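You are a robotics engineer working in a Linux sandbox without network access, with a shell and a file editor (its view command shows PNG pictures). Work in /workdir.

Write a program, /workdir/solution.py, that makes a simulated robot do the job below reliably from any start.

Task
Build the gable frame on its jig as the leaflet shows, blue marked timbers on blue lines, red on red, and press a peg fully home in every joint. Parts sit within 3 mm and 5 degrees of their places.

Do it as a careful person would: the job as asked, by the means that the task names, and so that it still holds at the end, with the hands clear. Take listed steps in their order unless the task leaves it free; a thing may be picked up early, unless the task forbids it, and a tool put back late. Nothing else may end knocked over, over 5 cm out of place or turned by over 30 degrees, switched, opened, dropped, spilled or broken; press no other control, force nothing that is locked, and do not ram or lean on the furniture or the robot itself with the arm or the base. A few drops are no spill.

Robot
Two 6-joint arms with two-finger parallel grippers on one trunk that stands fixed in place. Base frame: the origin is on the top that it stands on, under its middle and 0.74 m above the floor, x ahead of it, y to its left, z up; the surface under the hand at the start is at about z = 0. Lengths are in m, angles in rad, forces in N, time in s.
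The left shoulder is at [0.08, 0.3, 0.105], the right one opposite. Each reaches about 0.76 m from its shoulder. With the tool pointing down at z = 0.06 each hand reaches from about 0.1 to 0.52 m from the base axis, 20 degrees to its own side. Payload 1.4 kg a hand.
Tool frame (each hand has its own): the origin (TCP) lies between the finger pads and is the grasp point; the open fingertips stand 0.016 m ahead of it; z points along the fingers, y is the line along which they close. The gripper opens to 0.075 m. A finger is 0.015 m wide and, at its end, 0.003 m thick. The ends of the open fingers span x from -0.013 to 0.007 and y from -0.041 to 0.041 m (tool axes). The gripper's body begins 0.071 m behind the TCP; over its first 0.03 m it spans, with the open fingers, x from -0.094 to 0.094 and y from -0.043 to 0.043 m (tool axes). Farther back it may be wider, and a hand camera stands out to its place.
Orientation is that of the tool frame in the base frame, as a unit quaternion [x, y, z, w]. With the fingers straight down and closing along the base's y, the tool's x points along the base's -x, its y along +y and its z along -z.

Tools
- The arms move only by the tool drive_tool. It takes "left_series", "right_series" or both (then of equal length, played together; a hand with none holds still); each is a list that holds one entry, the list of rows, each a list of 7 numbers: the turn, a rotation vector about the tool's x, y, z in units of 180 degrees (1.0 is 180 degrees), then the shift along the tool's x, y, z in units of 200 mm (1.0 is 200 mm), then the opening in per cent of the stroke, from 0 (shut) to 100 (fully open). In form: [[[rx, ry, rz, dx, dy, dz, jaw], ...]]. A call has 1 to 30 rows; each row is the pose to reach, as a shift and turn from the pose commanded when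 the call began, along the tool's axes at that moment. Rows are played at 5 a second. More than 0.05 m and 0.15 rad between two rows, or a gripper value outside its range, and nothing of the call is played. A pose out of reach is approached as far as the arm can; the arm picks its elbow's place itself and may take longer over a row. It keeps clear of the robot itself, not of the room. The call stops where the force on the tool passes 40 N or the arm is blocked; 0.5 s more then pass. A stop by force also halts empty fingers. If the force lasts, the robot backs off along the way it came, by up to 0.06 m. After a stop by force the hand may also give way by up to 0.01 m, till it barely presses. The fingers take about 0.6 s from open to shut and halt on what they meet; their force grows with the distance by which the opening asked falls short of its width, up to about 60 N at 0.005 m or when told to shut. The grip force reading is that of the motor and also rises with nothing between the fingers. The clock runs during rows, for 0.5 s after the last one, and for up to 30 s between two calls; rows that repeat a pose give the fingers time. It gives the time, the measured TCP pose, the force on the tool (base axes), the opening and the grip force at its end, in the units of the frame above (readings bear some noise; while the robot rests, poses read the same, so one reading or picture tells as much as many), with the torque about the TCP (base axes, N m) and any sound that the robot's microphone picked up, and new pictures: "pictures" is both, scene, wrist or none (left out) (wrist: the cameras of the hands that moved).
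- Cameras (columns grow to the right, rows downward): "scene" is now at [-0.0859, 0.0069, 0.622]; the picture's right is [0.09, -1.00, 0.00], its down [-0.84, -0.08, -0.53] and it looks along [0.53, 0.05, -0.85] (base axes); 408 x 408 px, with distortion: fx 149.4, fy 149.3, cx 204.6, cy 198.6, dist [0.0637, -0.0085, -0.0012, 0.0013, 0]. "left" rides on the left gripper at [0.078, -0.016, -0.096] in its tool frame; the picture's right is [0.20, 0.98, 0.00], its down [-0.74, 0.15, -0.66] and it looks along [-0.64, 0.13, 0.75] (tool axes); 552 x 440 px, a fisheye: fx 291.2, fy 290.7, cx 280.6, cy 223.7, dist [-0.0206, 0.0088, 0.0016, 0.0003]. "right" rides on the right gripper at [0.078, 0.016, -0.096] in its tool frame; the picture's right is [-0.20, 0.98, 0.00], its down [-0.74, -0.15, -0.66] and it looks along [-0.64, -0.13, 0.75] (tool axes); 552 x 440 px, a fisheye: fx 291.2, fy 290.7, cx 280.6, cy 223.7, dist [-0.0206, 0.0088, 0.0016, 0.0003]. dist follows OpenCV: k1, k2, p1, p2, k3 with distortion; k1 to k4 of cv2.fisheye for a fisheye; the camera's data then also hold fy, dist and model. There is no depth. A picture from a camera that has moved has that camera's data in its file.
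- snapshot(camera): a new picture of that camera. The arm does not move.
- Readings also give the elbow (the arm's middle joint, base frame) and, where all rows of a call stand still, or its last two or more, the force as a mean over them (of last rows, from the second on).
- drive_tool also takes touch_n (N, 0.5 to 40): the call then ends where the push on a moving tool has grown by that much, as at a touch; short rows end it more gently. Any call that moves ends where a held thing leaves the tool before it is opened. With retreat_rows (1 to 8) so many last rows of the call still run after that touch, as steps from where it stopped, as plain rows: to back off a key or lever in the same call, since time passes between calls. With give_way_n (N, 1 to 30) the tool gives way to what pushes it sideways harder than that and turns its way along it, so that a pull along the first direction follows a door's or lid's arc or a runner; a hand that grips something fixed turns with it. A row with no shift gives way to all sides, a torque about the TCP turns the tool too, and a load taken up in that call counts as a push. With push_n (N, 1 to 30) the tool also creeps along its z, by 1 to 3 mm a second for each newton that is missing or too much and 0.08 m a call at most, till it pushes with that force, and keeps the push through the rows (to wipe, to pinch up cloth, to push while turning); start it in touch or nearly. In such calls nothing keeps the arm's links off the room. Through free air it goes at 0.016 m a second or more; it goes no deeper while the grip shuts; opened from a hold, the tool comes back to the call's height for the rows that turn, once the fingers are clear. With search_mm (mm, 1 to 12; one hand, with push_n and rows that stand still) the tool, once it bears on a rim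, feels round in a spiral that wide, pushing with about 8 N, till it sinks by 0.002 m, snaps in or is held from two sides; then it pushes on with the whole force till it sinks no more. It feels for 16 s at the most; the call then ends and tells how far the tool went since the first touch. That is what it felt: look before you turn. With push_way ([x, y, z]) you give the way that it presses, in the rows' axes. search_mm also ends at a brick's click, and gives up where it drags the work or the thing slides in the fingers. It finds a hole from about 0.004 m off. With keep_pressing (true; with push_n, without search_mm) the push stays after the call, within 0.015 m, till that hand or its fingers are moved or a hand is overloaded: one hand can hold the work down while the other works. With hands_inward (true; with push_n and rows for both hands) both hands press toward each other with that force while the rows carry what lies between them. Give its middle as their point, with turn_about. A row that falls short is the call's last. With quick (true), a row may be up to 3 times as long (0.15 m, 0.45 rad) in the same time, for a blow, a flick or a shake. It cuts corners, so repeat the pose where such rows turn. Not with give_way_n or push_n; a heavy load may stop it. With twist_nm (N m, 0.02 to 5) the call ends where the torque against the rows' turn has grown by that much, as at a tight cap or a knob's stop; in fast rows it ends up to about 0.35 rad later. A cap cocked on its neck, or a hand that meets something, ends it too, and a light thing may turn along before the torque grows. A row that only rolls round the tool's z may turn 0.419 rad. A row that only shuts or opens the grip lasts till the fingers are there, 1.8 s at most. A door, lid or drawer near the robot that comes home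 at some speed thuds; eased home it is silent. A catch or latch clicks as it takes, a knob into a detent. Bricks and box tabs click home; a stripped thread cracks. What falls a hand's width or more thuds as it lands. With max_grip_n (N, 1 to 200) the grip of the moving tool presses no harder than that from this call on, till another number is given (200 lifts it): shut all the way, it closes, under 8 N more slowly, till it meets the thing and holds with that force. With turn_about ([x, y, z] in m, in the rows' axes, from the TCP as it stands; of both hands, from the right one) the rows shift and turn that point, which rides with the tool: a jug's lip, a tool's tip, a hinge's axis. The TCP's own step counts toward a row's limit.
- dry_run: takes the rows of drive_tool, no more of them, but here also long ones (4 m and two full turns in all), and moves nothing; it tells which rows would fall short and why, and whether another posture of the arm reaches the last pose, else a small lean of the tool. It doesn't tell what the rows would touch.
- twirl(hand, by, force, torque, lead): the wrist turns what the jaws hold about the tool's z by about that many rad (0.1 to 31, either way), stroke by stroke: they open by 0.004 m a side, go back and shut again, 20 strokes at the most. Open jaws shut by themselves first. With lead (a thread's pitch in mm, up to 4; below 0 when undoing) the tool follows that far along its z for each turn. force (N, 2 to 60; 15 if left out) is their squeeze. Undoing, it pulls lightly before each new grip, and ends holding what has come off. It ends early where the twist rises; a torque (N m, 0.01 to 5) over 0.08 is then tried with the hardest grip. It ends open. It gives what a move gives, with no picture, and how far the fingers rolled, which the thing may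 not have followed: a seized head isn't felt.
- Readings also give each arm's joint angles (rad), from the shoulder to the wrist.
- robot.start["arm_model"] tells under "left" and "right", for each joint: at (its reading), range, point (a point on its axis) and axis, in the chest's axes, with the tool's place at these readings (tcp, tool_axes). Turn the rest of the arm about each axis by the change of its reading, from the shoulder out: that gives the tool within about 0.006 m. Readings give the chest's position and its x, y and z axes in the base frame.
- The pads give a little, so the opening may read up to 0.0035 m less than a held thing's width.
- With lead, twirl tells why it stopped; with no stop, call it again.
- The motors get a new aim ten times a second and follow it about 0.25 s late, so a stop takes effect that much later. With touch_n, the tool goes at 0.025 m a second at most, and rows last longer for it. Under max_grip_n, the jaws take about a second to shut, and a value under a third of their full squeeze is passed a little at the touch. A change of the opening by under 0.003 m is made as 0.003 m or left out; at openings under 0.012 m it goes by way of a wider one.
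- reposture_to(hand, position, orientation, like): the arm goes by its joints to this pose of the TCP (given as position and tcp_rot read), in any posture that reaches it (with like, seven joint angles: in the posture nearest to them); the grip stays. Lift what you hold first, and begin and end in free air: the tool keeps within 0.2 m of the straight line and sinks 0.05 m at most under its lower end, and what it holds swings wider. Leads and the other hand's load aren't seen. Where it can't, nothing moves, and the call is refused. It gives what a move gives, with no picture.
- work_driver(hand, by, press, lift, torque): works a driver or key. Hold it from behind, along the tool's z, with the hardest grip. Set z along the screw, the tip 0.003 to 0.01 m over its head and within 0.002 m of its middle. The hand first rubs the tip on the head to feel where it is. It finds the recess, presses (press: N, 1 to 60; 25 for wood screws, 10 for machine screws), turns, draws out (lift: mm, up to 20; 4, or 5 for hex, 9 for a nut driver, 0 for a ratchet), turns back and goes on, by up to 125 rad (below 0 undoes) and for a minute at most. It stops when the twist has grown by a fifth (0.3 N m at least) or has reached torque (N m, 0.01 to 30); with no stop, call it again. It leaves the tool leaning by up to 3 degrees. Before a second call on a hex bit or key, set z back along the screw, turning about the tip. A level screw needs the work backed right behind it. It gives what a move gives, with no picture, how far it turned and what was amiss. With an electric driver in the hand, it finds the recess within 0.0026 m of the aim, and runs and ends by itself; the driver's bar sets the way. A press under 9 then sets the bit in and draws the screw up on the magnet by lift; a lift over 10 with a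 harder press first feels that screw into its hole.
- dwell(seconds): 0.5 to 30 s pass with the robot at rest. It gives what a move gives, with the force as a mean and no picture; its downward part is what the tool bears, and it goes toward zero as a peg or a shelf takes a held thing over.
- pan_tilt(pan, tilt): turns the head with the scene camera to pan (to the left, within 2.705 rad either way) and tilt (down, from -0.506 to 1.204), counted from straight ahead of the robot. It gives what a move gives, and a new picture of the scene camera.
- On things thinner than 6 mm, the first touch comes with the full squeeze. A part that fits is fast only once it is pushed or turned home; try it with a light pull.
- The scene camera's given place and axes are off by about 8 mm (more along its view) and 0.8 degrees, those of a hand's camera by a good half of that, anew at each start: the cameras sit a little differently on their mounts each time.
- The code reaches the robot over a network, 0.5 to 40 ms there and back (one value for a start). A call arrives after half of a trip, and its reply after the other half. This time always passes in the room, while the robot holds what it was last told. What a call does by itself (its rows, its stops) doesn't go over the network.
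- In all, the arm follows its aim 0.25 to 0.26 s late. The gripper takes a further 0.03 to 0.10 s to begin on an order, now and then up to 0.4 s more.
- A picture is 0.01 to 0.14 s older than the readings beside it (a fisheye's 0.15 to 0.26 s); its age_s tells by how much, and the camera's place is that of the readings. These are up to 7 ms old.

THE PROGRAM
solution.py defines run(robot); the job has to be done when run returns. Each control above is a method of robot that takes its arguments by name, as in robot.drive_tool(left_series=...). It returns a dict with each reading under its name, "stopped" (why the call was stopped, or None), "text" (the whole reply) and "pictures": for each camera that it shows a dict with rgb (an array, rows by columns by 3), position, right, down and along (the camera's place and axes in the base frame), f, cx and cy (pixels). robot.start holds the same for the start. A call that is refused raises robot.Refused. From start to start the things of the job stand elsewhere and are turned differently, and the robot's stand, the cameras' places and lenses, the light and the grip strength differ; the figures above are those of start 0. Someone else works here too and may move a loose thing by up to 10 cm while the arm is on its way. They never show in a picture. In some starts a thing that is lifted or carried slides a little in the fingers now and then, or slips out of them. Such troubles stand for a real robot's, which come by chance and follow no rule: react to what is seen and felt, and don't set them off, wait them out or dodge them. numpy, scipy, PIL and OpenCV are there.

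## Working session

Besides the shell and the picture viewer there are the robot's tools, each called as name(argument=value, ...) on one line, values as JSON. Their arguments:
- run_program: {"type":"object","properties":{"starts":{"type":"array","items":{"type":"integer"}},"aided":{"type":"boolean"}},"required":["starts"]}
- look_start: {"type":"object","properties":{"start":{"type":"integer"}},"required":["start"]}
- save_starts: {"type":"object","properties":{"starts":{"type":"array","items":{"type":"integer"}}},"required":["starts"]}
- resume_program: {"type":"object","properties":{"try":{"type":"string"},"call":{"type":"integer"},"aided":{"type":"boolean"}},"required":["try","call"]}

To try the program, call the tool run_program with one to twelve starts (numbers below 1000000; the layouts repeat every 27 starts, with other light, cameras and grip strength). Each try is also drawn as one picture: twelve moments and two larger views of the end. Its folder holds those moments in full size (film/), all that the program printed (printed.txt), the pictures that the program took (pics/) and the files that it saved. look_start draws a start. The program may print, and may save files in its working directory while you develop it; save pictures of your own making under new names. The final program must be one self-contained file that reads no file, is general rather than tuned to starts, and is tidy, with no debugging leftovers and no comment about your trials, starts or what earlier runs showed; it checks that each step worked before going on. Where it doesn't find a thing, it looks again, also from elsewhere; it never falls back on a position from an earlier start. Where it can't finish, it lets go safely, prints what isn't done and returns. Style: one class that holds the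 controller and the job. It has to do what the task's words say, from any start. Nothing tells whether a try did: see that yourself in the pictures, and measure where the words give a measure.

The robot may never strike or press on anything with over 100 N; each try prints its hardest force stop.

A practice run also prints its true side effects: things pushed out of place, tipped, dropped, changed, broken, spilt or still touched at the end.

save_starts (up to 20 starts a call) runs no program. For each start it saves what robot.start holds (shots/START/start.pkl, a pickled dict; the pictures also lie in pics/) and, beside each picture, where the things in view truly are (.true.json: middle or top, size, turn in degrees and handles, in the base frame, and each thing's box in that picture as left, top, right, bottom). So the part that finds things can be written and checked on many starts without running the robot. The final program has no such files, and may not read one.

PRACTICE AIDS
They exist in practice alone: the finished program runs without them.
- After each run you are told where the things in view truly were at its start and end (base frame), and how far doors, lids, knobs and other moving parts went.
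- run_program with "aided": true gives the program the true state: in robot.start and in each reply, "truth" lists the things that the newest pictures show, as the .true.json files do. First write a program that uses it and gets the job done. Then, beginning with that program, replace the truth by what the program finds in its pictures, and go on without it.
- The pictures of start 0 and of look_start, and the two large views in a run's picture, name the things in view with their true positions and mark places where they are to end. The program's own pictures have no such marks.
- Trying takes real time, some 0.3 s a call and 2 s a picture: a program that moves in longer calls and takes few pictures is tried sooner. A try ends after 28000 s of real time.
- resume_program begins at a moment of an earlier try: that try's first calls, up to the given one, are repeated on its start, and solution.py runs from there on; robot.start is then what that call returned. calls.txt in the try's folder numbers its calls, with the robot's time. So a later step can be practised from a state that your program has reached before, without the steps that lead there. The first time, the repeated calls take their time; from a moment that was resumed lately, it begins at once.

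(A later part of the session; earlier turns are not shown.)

```bash
cd /workdir; cat src/d_control.py src/e_motion.py
```

```text
# -------------------------------------------------------------------------------- controller

DRAG = np.array([4, 12, 11, 7, 7, 6]) * MM  # how far each joint trails its aim (rad)
BACKLASH = 2 * MM  # how far a link trails its motor (rad)
JOINT_NOISE = 1.5 * MM  # what the calibration leaves unexplained in a joint (rad)
# Prior spread of an arm's calibration: joint offsets, sag per N m, camera mount, and the arm's stand.
ARM_PRIOR = np.r_[0.02, 0.02, 0.02, 0.05, 0.03, 0.05, np.full(6, 0.003),
                  np.repeat([0.006, 0.003], 3), 0.008, 0.012, 0.005, 0.005, 0.003, 0.002]
JIG_PRIOR = np.array([0.025, 0.02, 0.05])
# Where the tool stands for the calibration: x, y toward the arm's own side and z over the jig, roll and lean.
CALIBRATION_POSES = [(0.0, 0.04, 0.15, 0.0, 0.0), (0.02, 0.12, 0.08, 0.8, 0.25), (-0.04, 0.08, 0.1, 1.7, 0.0),
                     (-0.06, -0.08, 0.08, 0.7, -0.3), (0.02, -0.1, 0.1, -0.3, 0.0), (0.11, 0.03, 0.07, -0.9, 0.2),
                     (0.02, 0.08, 0.12, -1.7, -0.2), (-0.06, 0.13, 0.07, -0.8, 0.0)]
APPROACH = 0.05  # how high over a thing the straight way down to it begins
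TIMBER_OPENING, SEAT_OPENING = 0.034, 0.027  # of the fingers, to pick a timber and to leave it in its seat
TIPPING = 1.12  # how far a timber is rolled before it is let fall onto its next face
PEG_ROOM = 0.012  # how much wider than a peg the fingers open to pick it
HEAD_TILTS = (0.26, 0.4, 0.55, 0.7)  # of the tool against a peg that it holds by the head
HANDOVER = np.array([0.55, 0.22, 2.02, 0.98, 0.81, 1.51])  # the right arm's joints as it holds out a peg
HANDOVER_BEND = 1.17  # bent farther than this, its wrist would hang over the frame and come near its singular pose
MEETING = forward("right", HANDOVER) @ shift(7 * MM, 0, 10 * MM) @ spin(Y, -np.pi / 2)  # that peg's pose
# Styles of gripping a lying peg: turn, clearance under the fingers, tilt, lean, skew, and shift aside and across.
PLAIN_GRIPS = grid((0, np.pi), (0.5 * MM, 3 * MM), np.linspace(-0.6, 0.6, 9), (0, -0.2, 0.2), [0], [0], [0]).T
GRIP_SPREAD = np.array([0, 0, 0.12, 0.08, 0.22, 2.5 * MM, 1.7 * MM])
REACH = 0.68  # how far from its base an arm gets at things on the table
TRAVEL_FLOOR = 0.055  # nothing on the table or the jig reaches this high
WRIST_FLOOR, TIPPING_FLOOR = 0.115, 0.09  # how low the wrist may go as a rule, and to tip a timber over
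PLAIN, AWKWARD = 8, 20  # costs of a grip from which odd grips are considered, and pushes too
SEARCHES = (1, 2, 2, 1, 2, 3, 2, 2, 3)  # how often each search for a missing peg looks at every spot of the table
CLEARLY, FAINTLY = 0.75, 0.55  # scores from which a peg is taken to be there, and to be worth a closer look

# A way to get at a thing, with the tool's pose in the thing's frame. A peg is gripped with a width, and a handy grip
# leads on to a joint; a timber may have a stop on the way to its seat; a push has a way.
Plan = namedtuple("Plan", "cost thing arm tool width handy stop way", defaults=(None, None, 0, False, None, None))


class Trouble(Exception):
    """A step did not go as planned."""


class GableBuilder:
    """Holds the controller of both arms and does the job with it."""

    def __init__(self, robot):
        self.robot = robot
        self.reply = robot.start
        self.rng = np.random.default_rng(0)
        self.timbers = {name: timber_model(name) for name in TIMBERS}
        self.block, self.pegs, self.failed_grips = block_model(), [], []
        self.lines = jig_lines(list(self.timbers.values()))
        self.arms = [self.new_arm(hand, 3 + len(ARM_PRIOR) * i) for i, hand in enumerate(SIDE)]
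        self.left, self.right = self.arms
        self.guess = np.r_[spot_jig(robot.start["pictures"]["scene"]), 0 * ARM_PRIOR, 0 * ARM_PRIOR]
        self.prior = np.diag(np.r_[JIG_PRIOR, ARM_PRIOR, ARM_PRIOR]**2)
        self.calibration, self.calibration_cov = self.guess.copy(), self.prior
        self.sightings, self.stirred = [], None
        self.leaflet, self.leaflet_margin = shift(0.22, -0.01, -BOARD_TOP), 0.025  # its foot in the jig's frame

    def new_arm(self, hand, first):
        tool = self.read_pose(hand)
        q, picture = inverse(hand, tool), self.reply["pictures"][hand]
        return SimpleNamespace(hand=hand, q=q, want=q, aim=q, way=np.zeros(6), synced=False, opening=STROKE,
                               width=STROKE, held=None, grip=None, unknowns=slice(first, first + len(ARM_PRIOR)),
                               lens=picture, mount=inv(tool) @ camera_pose(picture), board_tints=[])

    def read_pose(self, hand):
        pose = shift(*self.reply[hand + "_position"])
        pose[:3, :3] = Rotation.from_quat(self.reply[hand + "_tcp_rot"]).as_matrix()
        return pose

    # ---- the calibrated model

    @property
    def jig(self):
        return shift(*self.calibration[:2], BOARD_TOP) @ spin(Z, self.calibration[2])

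    def bias(self, arm, q):
        """True joint angles less the read ones."""
        offsets, sag, _, _ = np.split(self.calibration[arm.unknowns], 4)
        return offsets + sag * gravity_torque(arm.hand, q)

    def stand(self, arm):
        """How the whole arm stands off its nominal pose."""
        return motion(self.calibration[arm.unknowns][18:], arm_base(arm.hand))

    def joints(self, arm, tool):
        """The joint readings at which the tool truly has this pose."""
        q = inverse(arm.hand, inv(self.stand(arm)) @ tool)
        return q - self.bias(arm, q - self.calibration[arm.unknowns][:6])

    def link_angles(self, arm):
        return arm.q + BACKLASH * np.clip((arm.q - arm.aim) / DRAG, -1, 1)

    def tool(self, arm, q=None):
        """The tool's true pose, now or at these joint readings."""
        q = self.link_angles(arm) if q is None else q
        return self.stand(arm) @ forward(arm.hand, q + self.bias(arm, q))

    def mount(self, arm):
        """The camera's true pose in the tool frame."""
        return motion(self.calibration[arm.unknowns][12:18], place(arm.mount)) @ arm.mount

    def camera_model(self, arm, q):
        """The camera's pose, its slope against the calibration, and its noise, relative to the jig."""
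        tool = self.tool(arm, q)
        camera = tool @ self.mount(arm)
        joints = jacobian(arm.hand, q + self.bias(arm, q), place(camera))
        slope = np.zeros((6, len(self.calibration)))
        stand = np.eye(6)
        stand[3:, :3] = np.cross(np.eye(3), place(camera) - arm_base(arm.hand)).T
        slope[:, arm.unknowns] = np.c_[joints, joints * gravity_torque(arm.hand, q),
                                       np.kron(np.eye(2), tool[:3, :3]), stand]
        slope[3:5, :2] = -np.eye(2)
        slope[:, 2] = -np.r_[0, 0, 1, np.cross([0, 0, 1], place(camera) - place(self.jig))]
        return camera, slope, JOINT_NOISE**2 * joints @ joints.T + spread([5e-4] * 3, [2e-4] * 3)

    def refit(self):
        """Fits the jig's pose and both arms' errors to all sightings of the jig."""
        for _ in range(4):
            information = inv(self.prior)
            pull = information @ (self.guess - self.calibration)
            for arm, q, seen, cov in self.sightings:
                camera, slope, noise = self.camera_model(arm, q)
                miss, weight = twist_between(camera, self.jig @ seen), inv(cov + noise)
                information += slope.T @ weight @ slope
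                pull += slope.T @ weight @ miss
            self.calibration_cov = inv(information)
            self.calibration = self.calibration + self.calibration_cov @ pull

    # ---- seeing

    def make_view(self, arm, picture):
        """A picture with the camera's pose, the doubt in that pose, and the pixels that the gripper leaves free."""
        pose, slope, noise = self.camera_model(arm, self.link_angles(arm))
        view = SimpleNamespace(picture=picture, pose=pose, arm=arm, keys=None,
                               cov=slope @ self.calibration_cov @ slope.T + noise)
        view.free = self.free_pixels(view, self.view_tool(view), arm.width)
        view.oak = oak_map(picture["rgb"], np.percentile(arm.board_tints, 60, 0)) if arm.board_tints else None
        return view

    @staticmethod
    def free_pixels(view, tool, opening):
        rows, columns = np.indices(view.picture["rgb"].shape[:2])
        inside = np.hypot(columns - view.picture["cx"], rows - view.picture["cy"]) < 295
        return hide(view, np.pad(inside[6:-6, 6:-6], 6).astype(np.uint8),
                    [apply(tool, solid) for solid in gripper_solids(opening)])

    def view_tool(self, view):
        return view.pose @ inv(self.mount(view.arm))

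    def sight_jig(self, view):
        """Adds a view of the bare jig to the calibration; tells whether the jig was seen."""
        lines = moved(self.jig, self.lines)
        if len(self.sightings) < 3 or np.trace(view.cov[:3, :3]) > 0.008**2:
            view.pose = inv(search_lines(view, lines, view.cov, self.rng)) @ view.pose
        fit = fit_edges(view, lines, view.free, place(view.pose), spread([0.02] * 3, [0.005] * 3), (6, 4, 2.5, 2.5))
        view.pose = inv(fit.motion) @ view.pose
        if fit.count < 80 or fit.share < 0.6:
            return False
        self.sightings.append((view.arm, self.link_angles(view.arm), inv(self.jig) @ view.pose, fit.cov))
        self.refit()
        bare = apply(self.jig, np.c_[self.rng.uniform(BOARD[0], BOARD[2], (300, 2)), np.zeros(300)])
        bare = bare[visible(view, bare) & (steepness(place(view.pose), bare) > 0.7)]
        view.arm.board_tints += list(tints(sample(blur(np.float32(view.picture["rgb"]), 1), project(view, bare))))
        return True

    # ---- what is in the way

    def hull(self, arm, opening=None):
        """Points on the gripper, its camera and what it holds, in the tool frame."""
        parts = [solid[::3] for solid in gripper_solids(arm.opening if opening is None else opening)]
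        parts += [] if arm.held is None else [solid[::2] for solid in solids(arm.held, arm.grip)]
        return np.vstack(parts + [place(arm.mount) + 0.015 * np.r_[np.eye(3), -np.eye(3)]])

    def under_floor(self, arm, q=None):
        """How far the hull hangs below the height at which it may travel, now or at these joint readings."""
        return TRAVEL_FLOOR - apply(self.tool(arm, q), self.hull(arm))[:, 2].min()

    def room(self, points):
        """Least distance of each set of points from the leaflet and the robot's body."""
        _, across, ahead = np.moveaxis(apply(inv(self.sheet(self.leaflet)), points), -1, 0)
        leaflet = np.maximum.reduce([ahead, np.abs(across) - LEAFLET[2, 1], points[..., 2] - 0.265])
        return np.minimum(leaflet.min(-1) - self.leaflet_margin, body_gap(points))

    def sheet(self, foot):
        """The frame of the leaflet's leaning face."""
        return self.jig @ foot @ spin(Y, -LEAFLET_SLOPE)

    def relief(self, things):
        """Heights in whole millimetres of the jig, its pins and these things."""
        ring = rim(0, 8)[:, :3] * PIN_RADIUS / HOLE_RADIUS
        prisms = [apply(self.jig, np.c_[BOARD, np.zeros(4)])]
        prisms += [apply(self.jig, ring + (*pin, PIN_HEIGHT)) for pin in PINS]
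        prisms += [prism for thing in things if thing.pose is not None for prism in solids(thing, thing.pose)]
        relief = np.zeros((1600, 1000), np.uint8)
        for prism in sorted(prisms, key=lambda points: points[:, 2].max()):
            cv2.fillConvexPoly(relief, cv2.convexHull(cell(prism)), round(prism[:, 2].max() / MM))
        return relief

    @property
    def woodwork(self):
        return [*self.timbers.values(), self.block]

    def things(self, but=None):
        return [thing for thing in self.woodwork + self.pegs if thing is not but]

    def reachable(self, arm, tools, hull, margin=0.05):
        """Whether the arm reaches these tool poses with room round the hull."""
        return (slack(self.joints(arm, tools)) > margin) & (self.room(apply(tools, hull)) > 5 * MM)

    # ---- moving

    def take(self, reply):
        self.reply = reply
        for arm in self.arms:
            arm.q, arm.width = inverse(arm.hand, self.read_pose(arm.hand)), reply[arm.hand + "_grip_width"]

    def resync(self, arm):
        """Commands the pose that the arm has, so that its commanded pose is known again."""
        q = np.clip(arm.q, LOWER + 0.01, UPPER - 0.01)
        pose = forward(arm.hand, q)
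        with contextlib.suppress(self.robot.Refused):  # after a stop, the commanded pose is near enough to it
            self.take(self.robot.reposture_to(hand=arm.hand, position=place(pose).tolist(),
                                              orientation=Rotation.from_matrix(pose[:3, :3]).as_quat().tolist()))
        arm.want, arm.aim, arm.way, arm.synced = q, q, np.zeros(6), True

    def drive(self, arm, aims, hold=0, look=False, **options):
        """Plays joint aims as rows of the tool; with look it gives the view at the end."""
        rows = [arm.aim]
        for aim in np.clip(aims, LOWER + 0.003, UPPER - 0.003):
            step = twist_between(*forward(arm.hand, np.array([rows[-1], aim])))
            count = int(max(norm(step[:3]) / 0.14, norm(step[3:]) / 0.045)) + 1
            rows += list(np.linspace(rows[-1], aim, count + 1)[1:])
        rows = np.array(rows[1:] + rows[-1:] * (hold + look))
        for first in range(0, len(rows), 30):
            part = rows[first:first + 30]
            steps = inv(forward(arm.hand, arm.aim)) @ forward(arm.hand, part)
            series = np.c_[Rotation.from_matrix(steps[:, :3, :3]).as_rotvec() / np.pi, place(steps) / 0.2,
                           np.full(len(part), 100 * arm.opening / STROKE)]
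            pictures = "wrist" if look and first + 30 >= len(rows) else "none"
            self.take(self.robot.drive_tool(**{arm.hand + "_series": [series.tolist()]}, pictures=pictures, **options))
            arm.aim, arm.synced = part[-1], "out of reach" not in self.reply["text"]
            if self.reply["stopped"]:  # a stop resets the commanded poses of both hands
                self.left.synced = self.right.synced = False
            missing = norm(place(forward(arm.hand, arm.q)) - place(forward(arm.hand, arm.want)))
            if self.reply["stopped"] or not arm.synced and missing > 0.012:
                raise Trouble(f"the {arm.hand} arm stopped short ({self.reply['stopped'] or 'out of reach'})")
        return self.make_view(arm, self.reply["pictures"][arm.hand]) if look else None

    def follow(self, arm, path, push=None, **options):
        """Leads the joints along a path; each aim runs ahead by what friction holds the joint back.

        A push is a point of the tool and the force with which it is to bear down by the end of the path."""
        aims = []
        for row, q in enumerate(path, 1):
            arm.way = np.where(np.abs(q - arm.want) > 2e-4, np.sign(q - arm.want), arm.way)
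            arm.want = q
            aims.append(q + DRAG * arm.way)
            if push:
                aims[-1] += strain(arm.hand, q, push[0], [0, 0, -push[1] * min(1.5 * row / len(path), 1)])
        return self.drive(arm, aims, **options)

    def wiggle(self, arm, point, rocking, sideways, down, toward=(0, 0), **options):
        """Bears down on a point of the tool while a sideways force circles, and rocks with the leading side low.

        Rocking maps a level axis to the turn about it; toward shifts the middle of the circles."""
        self.ready(arm)
        rows, tool = np.arange(1, 30), shift(*toward) @ self.tool(arm, arm.q)
        ways = spin(Z, rows * np.pi / 3)[:, :3, 0] * np.sin(rows * np.pi / 29)[:, None]**0.6
        turns = motion(np.c_[np.cross([0, 0, 1], ways) @ rocking, 0 * ways], apply(tool, point[None])[0])
        aims = self.joints(arm, turns @ tool) + strain(arm.hand, arm.q, point, sideways * ways - (0, 0, down))
        arm.want, arm.way = arm.q, np.zeros(6)
        return self.drive(arm, np.where(np.isnan(aims), arm.q, aims), **options)

    def bear(self, arm, point, force):
        """Bears straight down with a point of the tool."""
        self.ready(arm)
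        arm.want, arm.way = arm.q, np.zeros(6)
        self.drive(arm, np.linspace(arm.aim, arm.q + strain(arm.hand, arm.q, point, [0, 0, -force]), 5)[1:], hold=2)

    def ready(self, arm):
        if not arm.synced:
            self.resync(arm)

    def move(self, arm, tool, pace=0.02, **options):
        """Takes the tool to a pose in a straight line, by at most pace a row."""
        self.ready(arm)
        start = self.tool(arm, arm.want)
        twist = twist_between(start, tool)
        shares = eased(max(norm(twist[3:]), norm(twist[:3]) / 3) / pace)
        path = self.joints(arm, motion(shares[:, None] * twist, place(start)) @ start)
        if slack(path).min() < -0.03:
            raise Trouble(f"the {arm.hand} arm does not reach there")
        return self.follow(arm, path, **options)

    def steer(self, arm, view, tool, **options):
        """Takes the tool to a pose from where the view shows it."""
        return self.correct(arm, tool @ inv(self.view_tool(view)) @ self.tool(arm), **options)

    def descend(self, arm, view, tool, pace):
        """Steers the tool down to a pose, and once more if the readings show it at another height."""
        goal = tool @ inv(self.view_tool(view)) @ self.tool(arm)
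        self.correct(arm, goal, pace=pace)
        print('    descended', ((place(self.tool(arm)) - place(goal)) * 1e3).round(1))
        if abs(self.tool(arm)[2, 3] - goal[2, 3]) > 3 * MM:
            self.correct(arm, goal, pace=pace)
            print('    again', ((place(self.tool(arm)) - place(goal)) * 1e3).round(1))

    def correct(self, arm, tool, **options):
        """Takes the tool to a pose from where the readings put it; a joint that goes on its way keeps its lag."""
        self.ready(arm)
        q, goal = self.link_angles(arm), self.joints(arm, tool)
        arm.want = np.where((goal - q) * arm.way < -MM, q, arm.want)
        if slack(goal) < -0.03:
            raise Trouble(f"the {arm.hand} arm does not reach there")
        return self.move(arm, self.tool(arm, goal + arm.want - q), **options)

    def ease(self, arm, **options):
        """Lets the arm rest where it is, without pushing on anything."""
        self.ready(arm)
        start, arm.want, arm.way = arm.aim, arm.q, np.zeros(6)
        return self.drive(arm, np.linspace(start, arm.q, 4)[1:], **options)

    def rise(self, arm, height, **options):
        """Lifts the tool as straight up as the joints' limits allow."""
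        self.ready(arm)
        path = [arm.want]
        for step in np.diff(eased(height / 0.015), prepend=0) * height:
            q = path[-1]
            slope = jacobian(arm.hand, q, place(forward(arm.hand, q))) * np.repeat([0.1, 1], 3)[:, None]
            stiffness = 1e-5 + 1e-6 / np.maximum(np.minimum(q - LOWER, UPPER - q) - 0.01, 1e-3)**3
            path.append(q + np.linalg.solve(slope.T @ slope + np.diag(stiffness), slope[5] * step))
        return self.follow(arm, path[1:], **options)

    def route(self, arm, goal, hull):
        """A path of the joints that keeps the hull clear: the flattest arc that will do, or else some detour."""
        arcs = sorted(itertools.product((0, 0.06, 0.15, 0.3, 0.5), (0, 0.15, 0.4), (0, -1, 1)),
                      key=lambda arc: arc[0] + arc[1] + 0.2 * abs(arc[2]))
        arcs = [([0, -back - fold, 1.4 * fold, 0.6 * back, 0, 0], late) for back, fold, late in arcs]
        bows = self.rng.normal(size=(400, 6)) * np.linspace(0.15, 0.5, 400)[:, None]
        detours = zip(bows, itertools.cycle((0, -1, 1)))
        shares, routes = np.linspace(0, 1, 61)[:, None], []
        for ways, allowed in ((arcs, 0.012), (detours, 0.018)):
            for bow, late in ways:
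                line = arm.want + (shares + late * (shares**2 - shares) * [-1, 0, 0, 0, 1, 1]) * (goal - arm.want)
                path = line + np.sin(np.pi * shares)**0.7 * bow
                path = np.clip(path, np.minimum(LOWER + 0.03, line), np.maximum(UPPER - 0.03, line))
                points = apply(self.tool(arm, path), hull)
                gaps = np.c_[points[..., 2].min(1) - TRAVEL_FLOOR, self.room(points) - 0.02]
                routes.append(((np.minimum(gaps[[0, -1]].min(0), 0) - gaps).max(), path))
                if routes[-1][0] < MM:
                    break
            shortfall, path = min(routes, key=lambda route: route[0])
            if shortfall < allowed:
                return path
            print('    detour', self.robot.n, shortfall)
        raise Trouble(f"the {arm.hand} arm finds no free way")

    def travel(self, arm, tool, look=False):
        """Takes the tool to a pose by the joints, in an arc over everything on the table.

        The view is taken in a call of its own, since the arm may be late at the end of a long way."""
        self.ready(arm)
        hull, goal = self.hull(arm), self.joints(arm, tool)
        if slack(goal) < 0:
            raise Trouble(f"the {arm.hand} arm does not reach there")
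        if self.under_floor(arm, arm.want) > 0.01:
            self.rise(arm, self.under_floor(arm, arm.want))
        path = self.route(arm, goal, hull)
        tools = self.tool(arm, path)
        steps = twist_between(tools[:-1], tools[1:])
        sizes = [norm(steps[:, :3]) / 0.125, norm(steps[:, 3:]) / 0.04, np.abs(np.diff(path, axis=0)).max(1) / 0.15]
        rows = np.r_[0, np.cumsum(np.max(sizes, 0) + 1e-6)]
        marks = eased(rows[-1]) * rows[-1]
        self.follow(arm, np.transpose([np.interp(marks, rows, angles) for angles in path.T]))
        return self.look(arm) if look else None

    def look(self, arm):
        self.ready(arm)
        return self.drive(arm, [arm.aim], look=True)

    def set_opening(self, arm, opening, **options):
        self.ready(arm)
        arm.opening = float(np.clip(opening, 0, STROKE))
        return self.drive(arm, [arm.aim], hold=3, **options)

    def park(self, arm):
        """Takes an arm out of the other one's way."""
        spot = arm_base(arm.hand) + (0.27, 0.09 * SIDE[arm.hand], 0.02)
        if norm(place(self.tool(arm)) - spot) > 0.03:
            self.travel(arm, upright(arm.hand, spot, 0.15))

    def other(self, arm):
        return self.right if arm is self.left else self.left

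    # ---- calibration

    def calibrate(self, arm):
        """Looks at the jig's lines from varied postures until the arm's errors are known."""
        self.park(self.other(arm))
        side, seen = SIDE[arm.hand], 0
        for x, y, z, roll, lean in CALIBRATION_POSES + CALIBRATION_POSES[::-1]:
            spot = apply(self.jig, np.array([[x, side * y - 0.04 * (side < 0), z]]))[0]
            tools = upright(arm.hand, spot, np.arange(0, 1, 0.1), side * roll, side * lean)
            tools = tools[self.reachable(arm, tools, self.hull(arm), 0.1)]
            if len(tools):
                seen += self.sight_jig(self.travel(arm, tools[0], look=True))
            if seen == len(CALIBRATION_POSES):
                return
        if seen < 4:
            raise Trouble(f"the {arm.hand} camera does not find the jig")
```

```bash
cd /workdir; cat src/f_survey.py; cat src/a_geometry.py | sed -n 90,247p
```

```text
    # ---- finding things

    def table_spots(self, arm):
        """A grid over the arm's side of the table."""
        spots = grid(np.arange(0.0, 0.72, 0.02), np.arange(-0.52, 0.68, 0.02), [0.01]).T
        own = (spots[:, 1] - self.jig[1, 3]) * SIDE[arm.hand] > 0
        return spots[own & (self.room(spots[:, None]) > -0.01) & (norm(spots - arm_base(arm.hand)) < REACH)]

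    def survey(self, arm, spots, most=12, passes=1):
        """Yields views that show each spot so many times, from as few places as will do, and new ones each time."""
        self.park(self.other(arm))
        arm.opening = STROKE
        azimuth, radius, roll = grid(np.arange(-2.0, 2.01, 0.25), np.arange(0.18, 0.6, 0.06), (0, -0.8, 0.8, -1.6, 1.6))
        places = arm_base(arm.hand) + np.c_[radius * np.cos(azimuth), radius * np.sin(azimuth), 0 * radius + 0.025]
        places[:, :2] += self.rng.uniform(-0.03, 0.03, 2)
        tools = upright(arm.hand, places[:, None], np.arange(0, 0.8, 0.15), roll[:, None])
        able = self.reachable(arm, tools, self.hull(arm), 0.08)
        x, y = places[:, :1], places[:, 1:2] * SIDE[arm.hand]
        able &= (x > 0.03) & (y > -0.1) & (y < 0.62)
        tools = tools[np.arange(len(tools)), able.argmax(1)][able.any(1)]
        blind = SimpleNamespace(picture=arm.lens, pose=self.mount(arm))
        blind.free = cv2.erode(self.free_pixels(blind, np.eye(4), STROKE), np.ones((15, 15), np.uint8))
        eyes = place(tools @ blind.pose)[:, None]
        covers = visible(blind, apply(inv(tools), spots)) & (steepness(eyes, spots) > 0.72)
        wanted = np.full(len(spots), passes)
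        for _ in range(most):
            gain = covers @ np.maximum(wanted, 0)
            if gain.max() <= 0.004 * len(spots):
                return
            best = (gain / (1 + 0.08 * norm(self.joints(arm, tools) - arm.want))).argmax()
            yield self.travel(arm, tools[best], look=True)
            wanted = wanted - covers[best]
            covers &= norm(eyes - eyes[best]) > 0.1 * (passes > 1)

    def ground(self, points):
        """Height of the jig or the table under these points."""
        return BOARD_TOP * (outside(BOARD, (points[..., :2] - self.jig[:2, 3]) @ self.jig[:2, :2]) < 0)

    def locate_leaflet(self, views):
        """Finds where the leaflet stands behind the jig, which lets the hands come closer to it."""
        x, y, turn = grid(np.arange(0.195, 0.25, 0.003), np.arange(-0.06, 0.06, 0.003), np.linspace(-0.03, 0.03, 5))
        feet, edges = shift(x, y, -BOARD_TOP) @ spin(Z, turn), trace(LEAFLET, 0, WOOD)[::4]
        scores = sum(outline_score(view, edges[edges[:, 0] < 0.2], self.sheet(feet)) for view in views)
        print('leaflet', scores.max(), place(feet[scores.argmax()]))
        if scores.max() > 10:
            self.leaflet, self.leaflet_margin = feet[scores.argmax()], 8 * MM

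    def detect(self, thing, views):
        """Updates the pose of a timber or the block from these views; tells whether they show it."""
        for view in views:
            view.keys = view.keys or find_keys(view)
        poses = [] if thing.pose is None else [thing.pose[None]]
        for ground in (0, BOARD_TOP):
            guesses = guess_poses(views, thing, ground)
            poses.append(guesses[self.ground(place(guesses)) == ground])
        poses, fits = np.concatenate(poses), []
        taken = self.relief([other for other in self.woodwork if other is not thing])
        core = apply(poses, around(thing.outline * (0.9, 0.5), -thing.height, 24))
        poses = poses[(height(taken, core) < core[..., 2] + 5 * MM).all(1)]
        scores = np.array([outline_score(view, thing.edges[::3], poses) for view in views])
        for i in np.argsort(-np.sort(scores, 0)[-2:].sum(0))[:10]:
            for view in [views[j] for j in np.argsort(-scores[:, i])[:2] if scores[j, i] > 0]:
                fit = fit_thing(view, thing, poses[i], flat_spread(0.03, 4 * MM), radii=(5, 3, 2.5))
                if fit.share > 0.78 and recognised(view, thing, fit):
                    fits.append(fit)
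        if fits:
            thing.pose = max(fits, key=lambda fit: fit.evidence).pose
        return bool(fits)

    @staticmethod
    def best_views(views, spot, most):
        """The views that show a spot most steeply."""
        patch = spot + 3 * rim(0, 4)[:, :3]
        merits = [visible(view, patch).mean() * steepness(place(view.pose), spot) for view in views]
        return [views[i] for i in np.argsort(merits)[::-1][:most] if merits[i] > 0.5]

    def masked(self, views, prisms):
        """Copies of the views in which these prisms and the leaflet's pictures are hidden."""
        pictures = np.tile(apply(self.sheet(self.leaflet), around(np.maximum(LEAFLET, (0.03, -1)), 0)), (2, 1))
        return [SimpleNamespace(**{**vars(view), "free": hide(view, view.free, [pictures, *prisms])}) for view in views]

    def detect_pegs(self, views, near=None, radius=0.02):
        """The loose pegs that these views show, the clearest first; all of them, or those round a spot."""
        found, relief = [], self.relief(self.woodwork)
        views = self.masked(views, [solids(peg, peg.pose)[0] for peg in self.placed_pegs()])
        for hole in () if self.block.pose is None else apply(self.block.pose, self.block.holes):
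            poses = shift(*(hole + np.outer(np.arange(0, 10, 2), [0, 0, MM])).T) @ DOWN
            scores = [peg_score(view, poses, HEAD_OUTLINE) for view in self.best_views(views, hole, 3)]
            if scores and np.mean(scores, 0).max() > 0.5:
                found.append((1.0, poses[np.mean(scores, 0).argmax()]))
        spots = np.vstack([peg_spots(view) for view in views])
        spots = spots[(self.room(spots[:, None]) > -0.02) & on_table(spots)]
        spots = spots if near is None else np.vstack([near, spots[norm(spots - near) < radius]])
        for spot in spots[~np.triu(norm(spots[:, None] - spots) < 8 * MM, 1).any(0)]:
            chosen = self.best_views(views, spot, 4)
            if chosen:
                score, pose = search_peg(chosen, spot, relief, self.rng)
                if len(chosen) > 1:  # in a single view, a peg on its head looks much like one that lies
                    score, pose = max((score, pose), search_upended(chosen, spot, relief), key=lambda fit: fit[0])
                if self.ground(spine(pose)).all():  # the jig's own hue is close to that of oak
                    score += 0.4 * (np.mean([shine(view, pose) for view in chosen]) - 0.7)
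                found.append((score, pose))
        pegs = []
        for score, pose in sorted(found, key=lambda item: -item[0]):
            if score > FAINTLY and not any(overlap(pose, peg.pose) for peg in pegs + self.placed_pegs()):
                pegs.append(new_peg(pose, score))
        return pegs

    def placed_pegs(self):
        """The pegs that stand in joints, home or not."""
        return [peg for peg in self.pegs if peg.joint]

    def seated_pegs(self):
        return [peg for peg in self.pegs if peg.seated]

    def take_stock(self, passes=1):
        """Looks over both sides of the table, so many times, for the timbers, the block and the pegs."""
        sides = [list(self.survey(arm, self.table_spots(arm), 12 * passes, passes)) for arm in (self.right, self.left)]
        self.locate_leaflet(sides[0] + sides[1])
        for thing in sorted(self.woodwork, key=lambda thing: -np.ptp(thing.outline[:, 0])):
            if not thing.seated:
                self.detect(thing, sides[0] + sides[1])
        self.pegs = self.placed_pegs()
        self.add_pegs(self.detect_pegs(sides[0]) + self.detect_pegs(sides[1]))

    def add_pegs(self, pegs):
        """Notes those of these pegs that are new; the faint ones only as long as any are missing."""
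        for new in sorted(pegs, key=lambda peg: -peg.score):
            wanted = new.score > CLEARLY or len(self.pegs) < len(JOINTS)
            if wanted and not any(overlap(new.pose, peg.pose) for peg in self.pegs):
                self.pegs.append(new)

    def find(self, timber):
        """Looks for a timber where it was last seen, and then everywhere; tells whether it is the right way up."""
        last = place(self.jig) if timber.last_seen is None else timber.last_seen
        arms = sorted(self.arms, key=lambda arm: norm(arm_base(arm.hand) - last))
        for arm, spots, most in [(*self.patch(last, 0.16), 4)] + [(arm, self.table_spots(arm), 12) for arm in arms]:
            views = []
            for view in self.survey(arm, spots, most):
                views.append(view)
                if self.detect(timber, views):
                    return True
            score, *spot = max((bar_spot(view, timber.length) for view in self.unexplained(views)), default=[0])
            print('  bar', self.robot.n, score, spot)
            if score > 0.3:
                upright_timber = self.size_up(timber, spot)
                if timber.pose is not None:
                    return upright_timber
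        raise Trouble(f"the {timber.name} is not to be seen")

    def unexplained(self, views):
        """Copies of the views in which all known wood is hidden, and the strip of table behind the jig."""
        strip_of_table = apply(self.jig, around(BOARD * (0.07, 1) + (0.2, 0), -BOARD_TOP))
        known = [solids(thing, thing.pose)[0] for thing in self.woodwork if thing.pose is not None]
        return self.masked(views, [np.tile(strip_of_table, (2, 1)), *known])

    def size_up(self, timber, spot):
        """Looks from several sides at a timber that leans or has rolled over; tells whether its top face is up."""
        points = apply(shift(*spot[:2], 0.03) @ spin(Z, spot[2]), around(1.2 * timber.outline, 0))
        arm = min(self.arms, key=lambda arm: norm(arm_base(arm.hand)[:2] - spot[:2]))
        views = list(self.survey(arm, points, 3, passes=3))
        if not views or self.detect(timber, views):
            return True
        score, middle = search_bar(self.unexplained(views), timber.length, spot, self.rng)
        print('  sized', self.robot.n, score, place(middle), middle[:3, 0])
        if score < 0.15:
            return False
        timber.pose = middle @ shift(z=HEIGHT / 2)
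        turn, roll, along = grid((0, np.pi), np.linspace(-0.6, 0.6, 5), (0, -8 * MM, 8 * MM))
        poses, fits = middle @ shift(along) @ spin(Z, turn) @ spin(X, roll) @ shift(z=HEIGHT / 2), []
        for view, pose in itertools.product(views, poses):
            fit = fit_thing(view, timber, pose, spread([0.1, 0.03, 0.03], [5 * MM, 3 * MM, 4 * MM], pose))
            if fit.share > 0.75 and recognised(view, timber, fit):
                fits.append(fit)
        if fits:
            timber.pose = max(fits, key=lambda fit: fit.evidence).pose
        print('  fits', sorted((fit.count, round(fit.share, 2)) for fit in fits)[-4:], place(timber.pose @ shift(z=-0.01)), timber.pose[2, :2])
        return bool(fits)

    def lose(self, thing, near):
        """Notes that a thing is no longer where it was thought to be."""
        thing.pose, thing.last_seen = None, near
        if thing.name == "peg":
            self.pegs, self.stirred = [peg for peg in self.pegs if peg is not thing], near

    def patch(self, spot, radius):
        """The arm that is nearest to a spot, and a grid over the table round it."""
        steps = np.arange(-radius, radius + MM, 0.02)
        nearest = min(self.arms, key=lambda arm: norm(arm_base(arm.hand) - spot))
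        return nearest, spot * (1, 1, 0) + grid(steps, steps, [0.01]).T

    def look_round(self):
        """Looks from two sides for pegs round the spot where one was lost or disturbed."""
        if self.stirred is not None:
            spot, self.stirred = self.stirred * (1, 1, 0) + (0, 0, 0.01), None
            views = list(self.survey(*self.patch(spot, 0.04), 2, passes=2))
            self.add_pegs(self.detect_pegs(views, spot, 0.13) if views else [])

    @staticmethod
    def shows(view, thing, pose):
        """Whether a good part of a flat thing at this pose would be in plain view."""
        points = apply(pose, thing.edges[:, :3])
        return (visible(view, points) & (steepness(place(view.pose), points) > 0.6)).mean() > 0.4

    def review(self, view):
        """Brings the loose things near the fingers up to date, since someone may have moved them."""
        spot = place(self.view_tool(view)) * (1, 1, 0)
        loose = [thing for thing in self.woodwork if not thing.seated]
        for thing in loose:
            if thing.pose is not None and self.shows(view, thing, thing.pose):
                fit = fit_thing(view, thing, thing.pose, flat_spread(0.03, 3 * MM))
                if fit.share < 0.5:
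                    self.lose(thing, place(thing.pose))
                elif fit.share > 0.75:
                    thing.pose = fit.pose
        for thing in loose:
            if thing.pose is None and thing.last_seen is not None and norm(thing.last_seen - spot) < 0.25:
                self.detect(thing, [view])

    # ---- seeing the frame

    def frame_edges(self, view):
        """The edges that each seated timber shows beside the others."""
        seated = [timber for timber in self.timbers.values() if timber.seated]
        parts = {}
        for timber in seated:
            edges = exposed(view, timber, timber.pose)
            tops = apply(timber.pose, timber.holes[timber.holes[:, 2] == 0])
            beside = [outside(other.outline, apply(inv(other.pose), edges[:, :3])) > 2 * MM
                      for other in seated if other is not timber]
            parts[timber.name] = edges[np.all(beside, 0) | (norm(edges[:, None, :3] - tops) < 5 * MM).any(1)]
        return parts

    def localise(self, view):
        """Corrects a view's pose by the jig's lines and the seated timbers, then their poses by the view."""
        covers = [solid for peg in self.pegs for solid in solids(peg, peg.pose)[:2 - peg.seated]]
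        if view.arm.held is not None:
            covers += solids(view.arm.held, self.view_tool(view) @ view.arm.grip)
        free, lines, parts = hide(view, view.free, covers, 5), moved(self.jig, self.lines), self.frame_edges(view)
        bare = hide(view, free, [solids(t, t.pose)[0] for t in self.timbers.values() if t.pose is not None], 2)
        edges = np.vstack([lines[sample(bare, project(view, lines[:, :3])) > 0], *parts.values()])
        cov = 2 * view.cov + spread([0.002] * 3, [0.5 * MM] * 3)
        fits = [fit_edges(view, edges, free, place(view.pose), cov, (wide, wide / 2, 2.5, 2.5)) for wide in (8, 13)]
        fit = max(fits, key=lambda fit: fit.count)
        if fit.count < 25 or fit.share < 0.5:
            raise Trouble("the jig is not where it was")
        view.pose, view.fits = inv(fit.motion) @ view.pose, {}
        play = spread([1e-4, 1e-4, 0.006], [0.7 * MM, 0.7 * MM, 1e-5])
        for name, edges in parts.items():
            timber = self.timbers[name]
            edges = edges[steepness(place(view.pose), edges[:, :3]) > 0.6]
            fit = view.fits[name] = fit_edges(view, edges, free, place(timber.pose), play, (6, 3, 2.5))
            if fit.count > 15:
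                timber.pose = fit.motion @ timber.pose
        return view

def around(corners, z, count=12):
    """Points at height z on the sides of a polygon, so many on each."""
    shares = np.linspace(0, 1, count, endpoint=False)[:, None, None]
    ring = (corners + (np.roll(corners, -1, 0) - corners) * shares).swapaxes(0, 1).reshape(-1, 2)
    return np.c_[ring, np.full(len(ring), z)]


def outside(corners, points):
    """About how far points lie outside a convex polygon, seen from above; negative within it."""
    along = unit(np.roll(corners, -1, 0) - corners)
    normals = np.c_[along[:, 1], -along[:, 0]]
    return (points[..., :2] @ normals.T - (corners * normals).sum(1)).max(-1)


def grid(*axes):
    """All combinations of the values, as one flat array for each axis."""
    return np.reshape(np.meshgrid(*axes, indexing="ij"), (len(axes), -1))


def offspring(rows, count, scale, rng):
    """The rows, followed by so many scattered copies of each: one round of a random search."""
    copies = np.repeat(rows, count, 0)
    return np.vstack([rows, copies + scale * rng.normal(size=copies.shape)])


def eased(length):
    """Shares of a way that is so many full steps long, with a soft start and a softer end."""
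    count = int(np.ceil(length + min(1.5 * length, 2.2) + 1e-6))
    steps = np.minimum(1, np.minimum(0.5 * np.arange(1, count + 1), 0.15 * 2.0**np.arange(count)[::-1]))
    return np.cumsum(steps) / steps.sum()


inv = np.linalg.inv


# -------------------------------------------------------------------------------------- arms

SIDE = {"left": 1, "right": -1}
LOWER = np.array([-2.5, -1.53, 0.5, -1.5359, -1.5359, -2.059])  # the elbow is never let straight
UPPER = np.array([2.5, 2.05, 3.05, 1.5359, 1.5359, 2.059])
JOINT_AXES = (Z, Y, Y, Y, Z, Z)
SHOULDER, UPPER_ARM, FOREARM, ELBOW_RISE, WRIST = 0.02, 0.264, 0.245, 0.06, 0.074
FLANGE = shift(0.044, 0, 0.1663)
STROKE, FINGERTIP = 0.075, 0.016
STIFFNESS = np.array([80, 80, 80, 10, 10, 10])  # of the joints' servos (N m per rad)
DOWN = spin(Y, np.pi)
# Sections of a finger in the tool frame (mm): z, from x, to x, thickness.
FINGER = ((16, -8, 6, 3), (-8, -18, 7, 9), (-50, -47, 8, 31), (-66, -58, 8, 31))
# The gripper's body: its outline in the tool's x and z, and half its width.
BODY, BODY_HALF = np.array([(14, -66), (-96, -53), (-96, -110), (14, -110)]) * MM, 48 * MM
FOOT_PLATE = np.array([0.036, 0.1, 0.01])  # half the size of the plate that an arm stands on


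def arm_base(hand):
    return np.array([0.06, 0.3 * SIDE[hand], 0.105])


def body_gap(points):
    """Least distance of each set of points from the head's pole, the arms' feet and the plates under those."""
    off_plate = np.abs(np.abs(points) - (*arm_base("left")[:2], 0.048))
    gaps = [norm(points[..., :2]) - 0.075, norm(off_plate[..., :2]) - 0.06, norm(np.maximum(off_plate - FOOT_PLATE, 0))]
    return np.minimum.reduce(gaps).min(-1)


def links(hand, q):
    """The frames of the six joints and of the tool."""
    q = np.moveaxis(q, -1, 0)
    steps = (shift(*arm_base(hand)) @ spin(Z, q[0]),
             shift(SHOULDER) @ spin(Y, q[1]),
             shift(z=UPPER_ARM) @ spin(Y, q[2] - np.pi / 2),
             shift(FOREARM, 0, ELBOW_RISE) @ spin(Y, q[3]),
             shift(WRIST) @ spin(Z, q[4]),
             spin(Y, np.pi / 2) @ spin(Z, q[5]),
             FLANGE)
    return list(itertools.accumulate(steps, np.matmul))


def forward(hand, q):
    return links(hand, q)[-1]


def inverse(hand, tool):
    """Joint angles for a tool pose; NaN where the arm is too short."""
    wrist = place(tool @ inv(FLANGE)) - arm_base(hand)
    yaw = np.arctan2(wrist[..., 1], wrist[..., 0])
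    local = spin(Z, -yaw) @ tool
    bend = np.arcsin(np.clip(local[..., 1, 2], -1, 1))
    pitch = np.arctan2(-local[..., 2, 2], local[..., 0, 2])
    out = norm(wrist[..., :2]) - SHOULDER - WRIST * np.cos(pitch)
    up = wrist[..., 2] + WRIST * np.sin(pitch)
    span, fore = np.hypot(out, up), np.hypot(FOREARM, ELBOW_RISE)
    with np.errstate(invalid="ignore"):
        lift = np.arctan2(out, up) - np.arccos((UPPER_ARM**2 + span**2 - fore**2) / (2 * UPPER_ARM * span))
        elbow = np.arccos((span**2 - UPPER_ARM**2 - fore**2) / (2 * UPPER_ARM * fore))
    elbow = elbow + np.arctan2(ELBOW_RISE, FOREARM)
    roll = heading(spin(Y, -np.pi / 2) @ spin(Z, -bend) @ spin(Y, -pitch) @ local)
    return np.stack([yaw, lift, elbow, pitch - lift - elbow + np.pi / 2, bend, roll], -1)


def slack(q):
    """How far the joints are from their limits; negative where the pose is out of reach."""
    return np.nan_to_num(np.minimum(q - LOWER, UPPER - q).min(-1), nan=-1.0)


def jacobian(hand, q, pivot):
    """Twist about the pivot for each joint, as columns."""
    frames = links(hand, q)
    axes = np.stack([frame[..., :3, axis] for frame, axis in zip(frames, JOINT_AXES)], -2)
    levers = pivot[..., None, :] - np.stack([place(frame) for frame in frames[:6]], -2)
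    return np.swapaxes(np.concatenate([axes, np.cross(axes, levers)], -1), -1, -2)


def strain(hand, q, point, force):
    """How far the aims must lie beyond the joints for a point of the tool to press with this force."""
    return force @ jacobian(hand, q, apply(forward(hand, q), point[None])[0])[3:] / STIFFNESS


def gravity_torque(hand, q):
    """Rough torque of the arm's own weight on each joint, which makes the links sag."""
    frames = links(hand, q)
    torque = 0.0
    for last, centre, mass in ((1, (0, 0, 0.13), 1.4), (2, (0.12, 0, 0.03), 1.0),
                               (3, (0.05, 0, 0), 0.7), (5, (0, 0, 0.07), 0.75)):
        lift = jacobian(hand, q, place(frames[last] @ shift(*centre)))[..., 5, :]
        torque = torque - 9.81 * mass * lift * (np.arange(6) <= last)
    return torque


def upright(hand, position, pitch=0.0, roll=0.0, lean=0.0):
    """A tool pose that points down, then is pitched away from its arm, leaned and rolled."""
    position = np.asarray(position, float)
    out = position - arm_base(hand)
    return (shift(*np.moveaxis(position, -1, 0)) @ spin(Z, np.arctan2(out[..., 1], out[..., 0]))
            @ spin(Y, -np.asarray(pitch)) @ spin(X, lean) @ DOWN @ spin(Z, roll))


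def finger_points(openings):
    """Close-set points on the fingers at these openings and on the body's underside, in the tool frame."""
    z, x0, x1, thick = (np.interp([16, 12, 8, 3, -2, -8, -15, -23, -34], [s[0] for s in FINGER[::-1]], column) * MM
                        for column in np.transpose(FINGER[::-1]))
    points = [np.stack(np.broadcast_arrays(np.linspace(x0, x1, 6), side * (opening / 2 + out * thick), z), -1)
              for opening in openings for side in (-1, 1) for out in (0, 1)]
    underside = [around(BODY, y, 7)[:8, [X, Z, Y]] for y in np.linspace(-BODY_HALF, BODY_HALF, 9)]
    return np.vstack([np.reshape(points, (-1, 3)), *underside])


def gripper_solids(opening):
    """The fingers and the gripper's body in the tool frame, each as two rings of points."""
    def ring(z, x0, x1, y0, y1):
        return around(np.array([(x0, y0), (x1, y0), (x1, y1), (x0, y1)]) * MM, z * MM, 3)

    solids = [np.vstack([around(BODY, y, 3)[:, [X, Z, Y]] for y in (-BODY_HALF, BODY_HALF)])]
    for side in (-1, 1):
        rings = [ring(z, x0, x1, side * opening / MM / 2, side * (opening / MM / 2 + thick))
                 for z, x0, x1, thick in FINGER]
        solids += [np.vstack(pair) for pair in zip(rings, rings[1:])]
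    return solids
```

look_start(start=84)

```text
clock: 0.0
left_position: [0.3972, 0.2951, 0.1273]
left_tcp_rot: [-0.001, 1.0, -0.004, -0.003]
left_contact_force: [-0.5, 0.2, -0.1]
left_moment: [0.02, -0.03, 0.0]
left_grip_width: 0.0749
left_grip_force: 0.1
left_joint angles: [0.009, 0.435, 0.0, 1.285, 1.428, 1.562, 0.01]
left_elbow: [0.1909, 0.2991, 0.3439]
right_position: [0.3978, -0.2958, 0.1245]
right_tcp_rot: [0.002, 1.0, 0.004, -0.007]
right_contact_force: [-0.4, 0.1, -0.4]
right_moment: [-0.03, -0.02, 0.02]
right_grip_width: 0.0749
right_grip_force: 0.1
right_joint angles: [0.007, 0.445, 0.0, 1.283, 1.426, 1.564, 0.012]
right_elbow: [0.1941, -0.2989, 0.343]
chest position: [-0.0, 0.0001, 0.1051]
chest axes: [[1.0, 0.0, 0.0], [0.0, 1.0, 0.0], [0.0, 0.0, 1.0]]
head pan, tilt: [0.134, 0.846]
pictures: runs/054_start84/pics/000_scene.png, runs/054_start84/pics/000_right.png, runs/054_start84/pics/000_left.png
```

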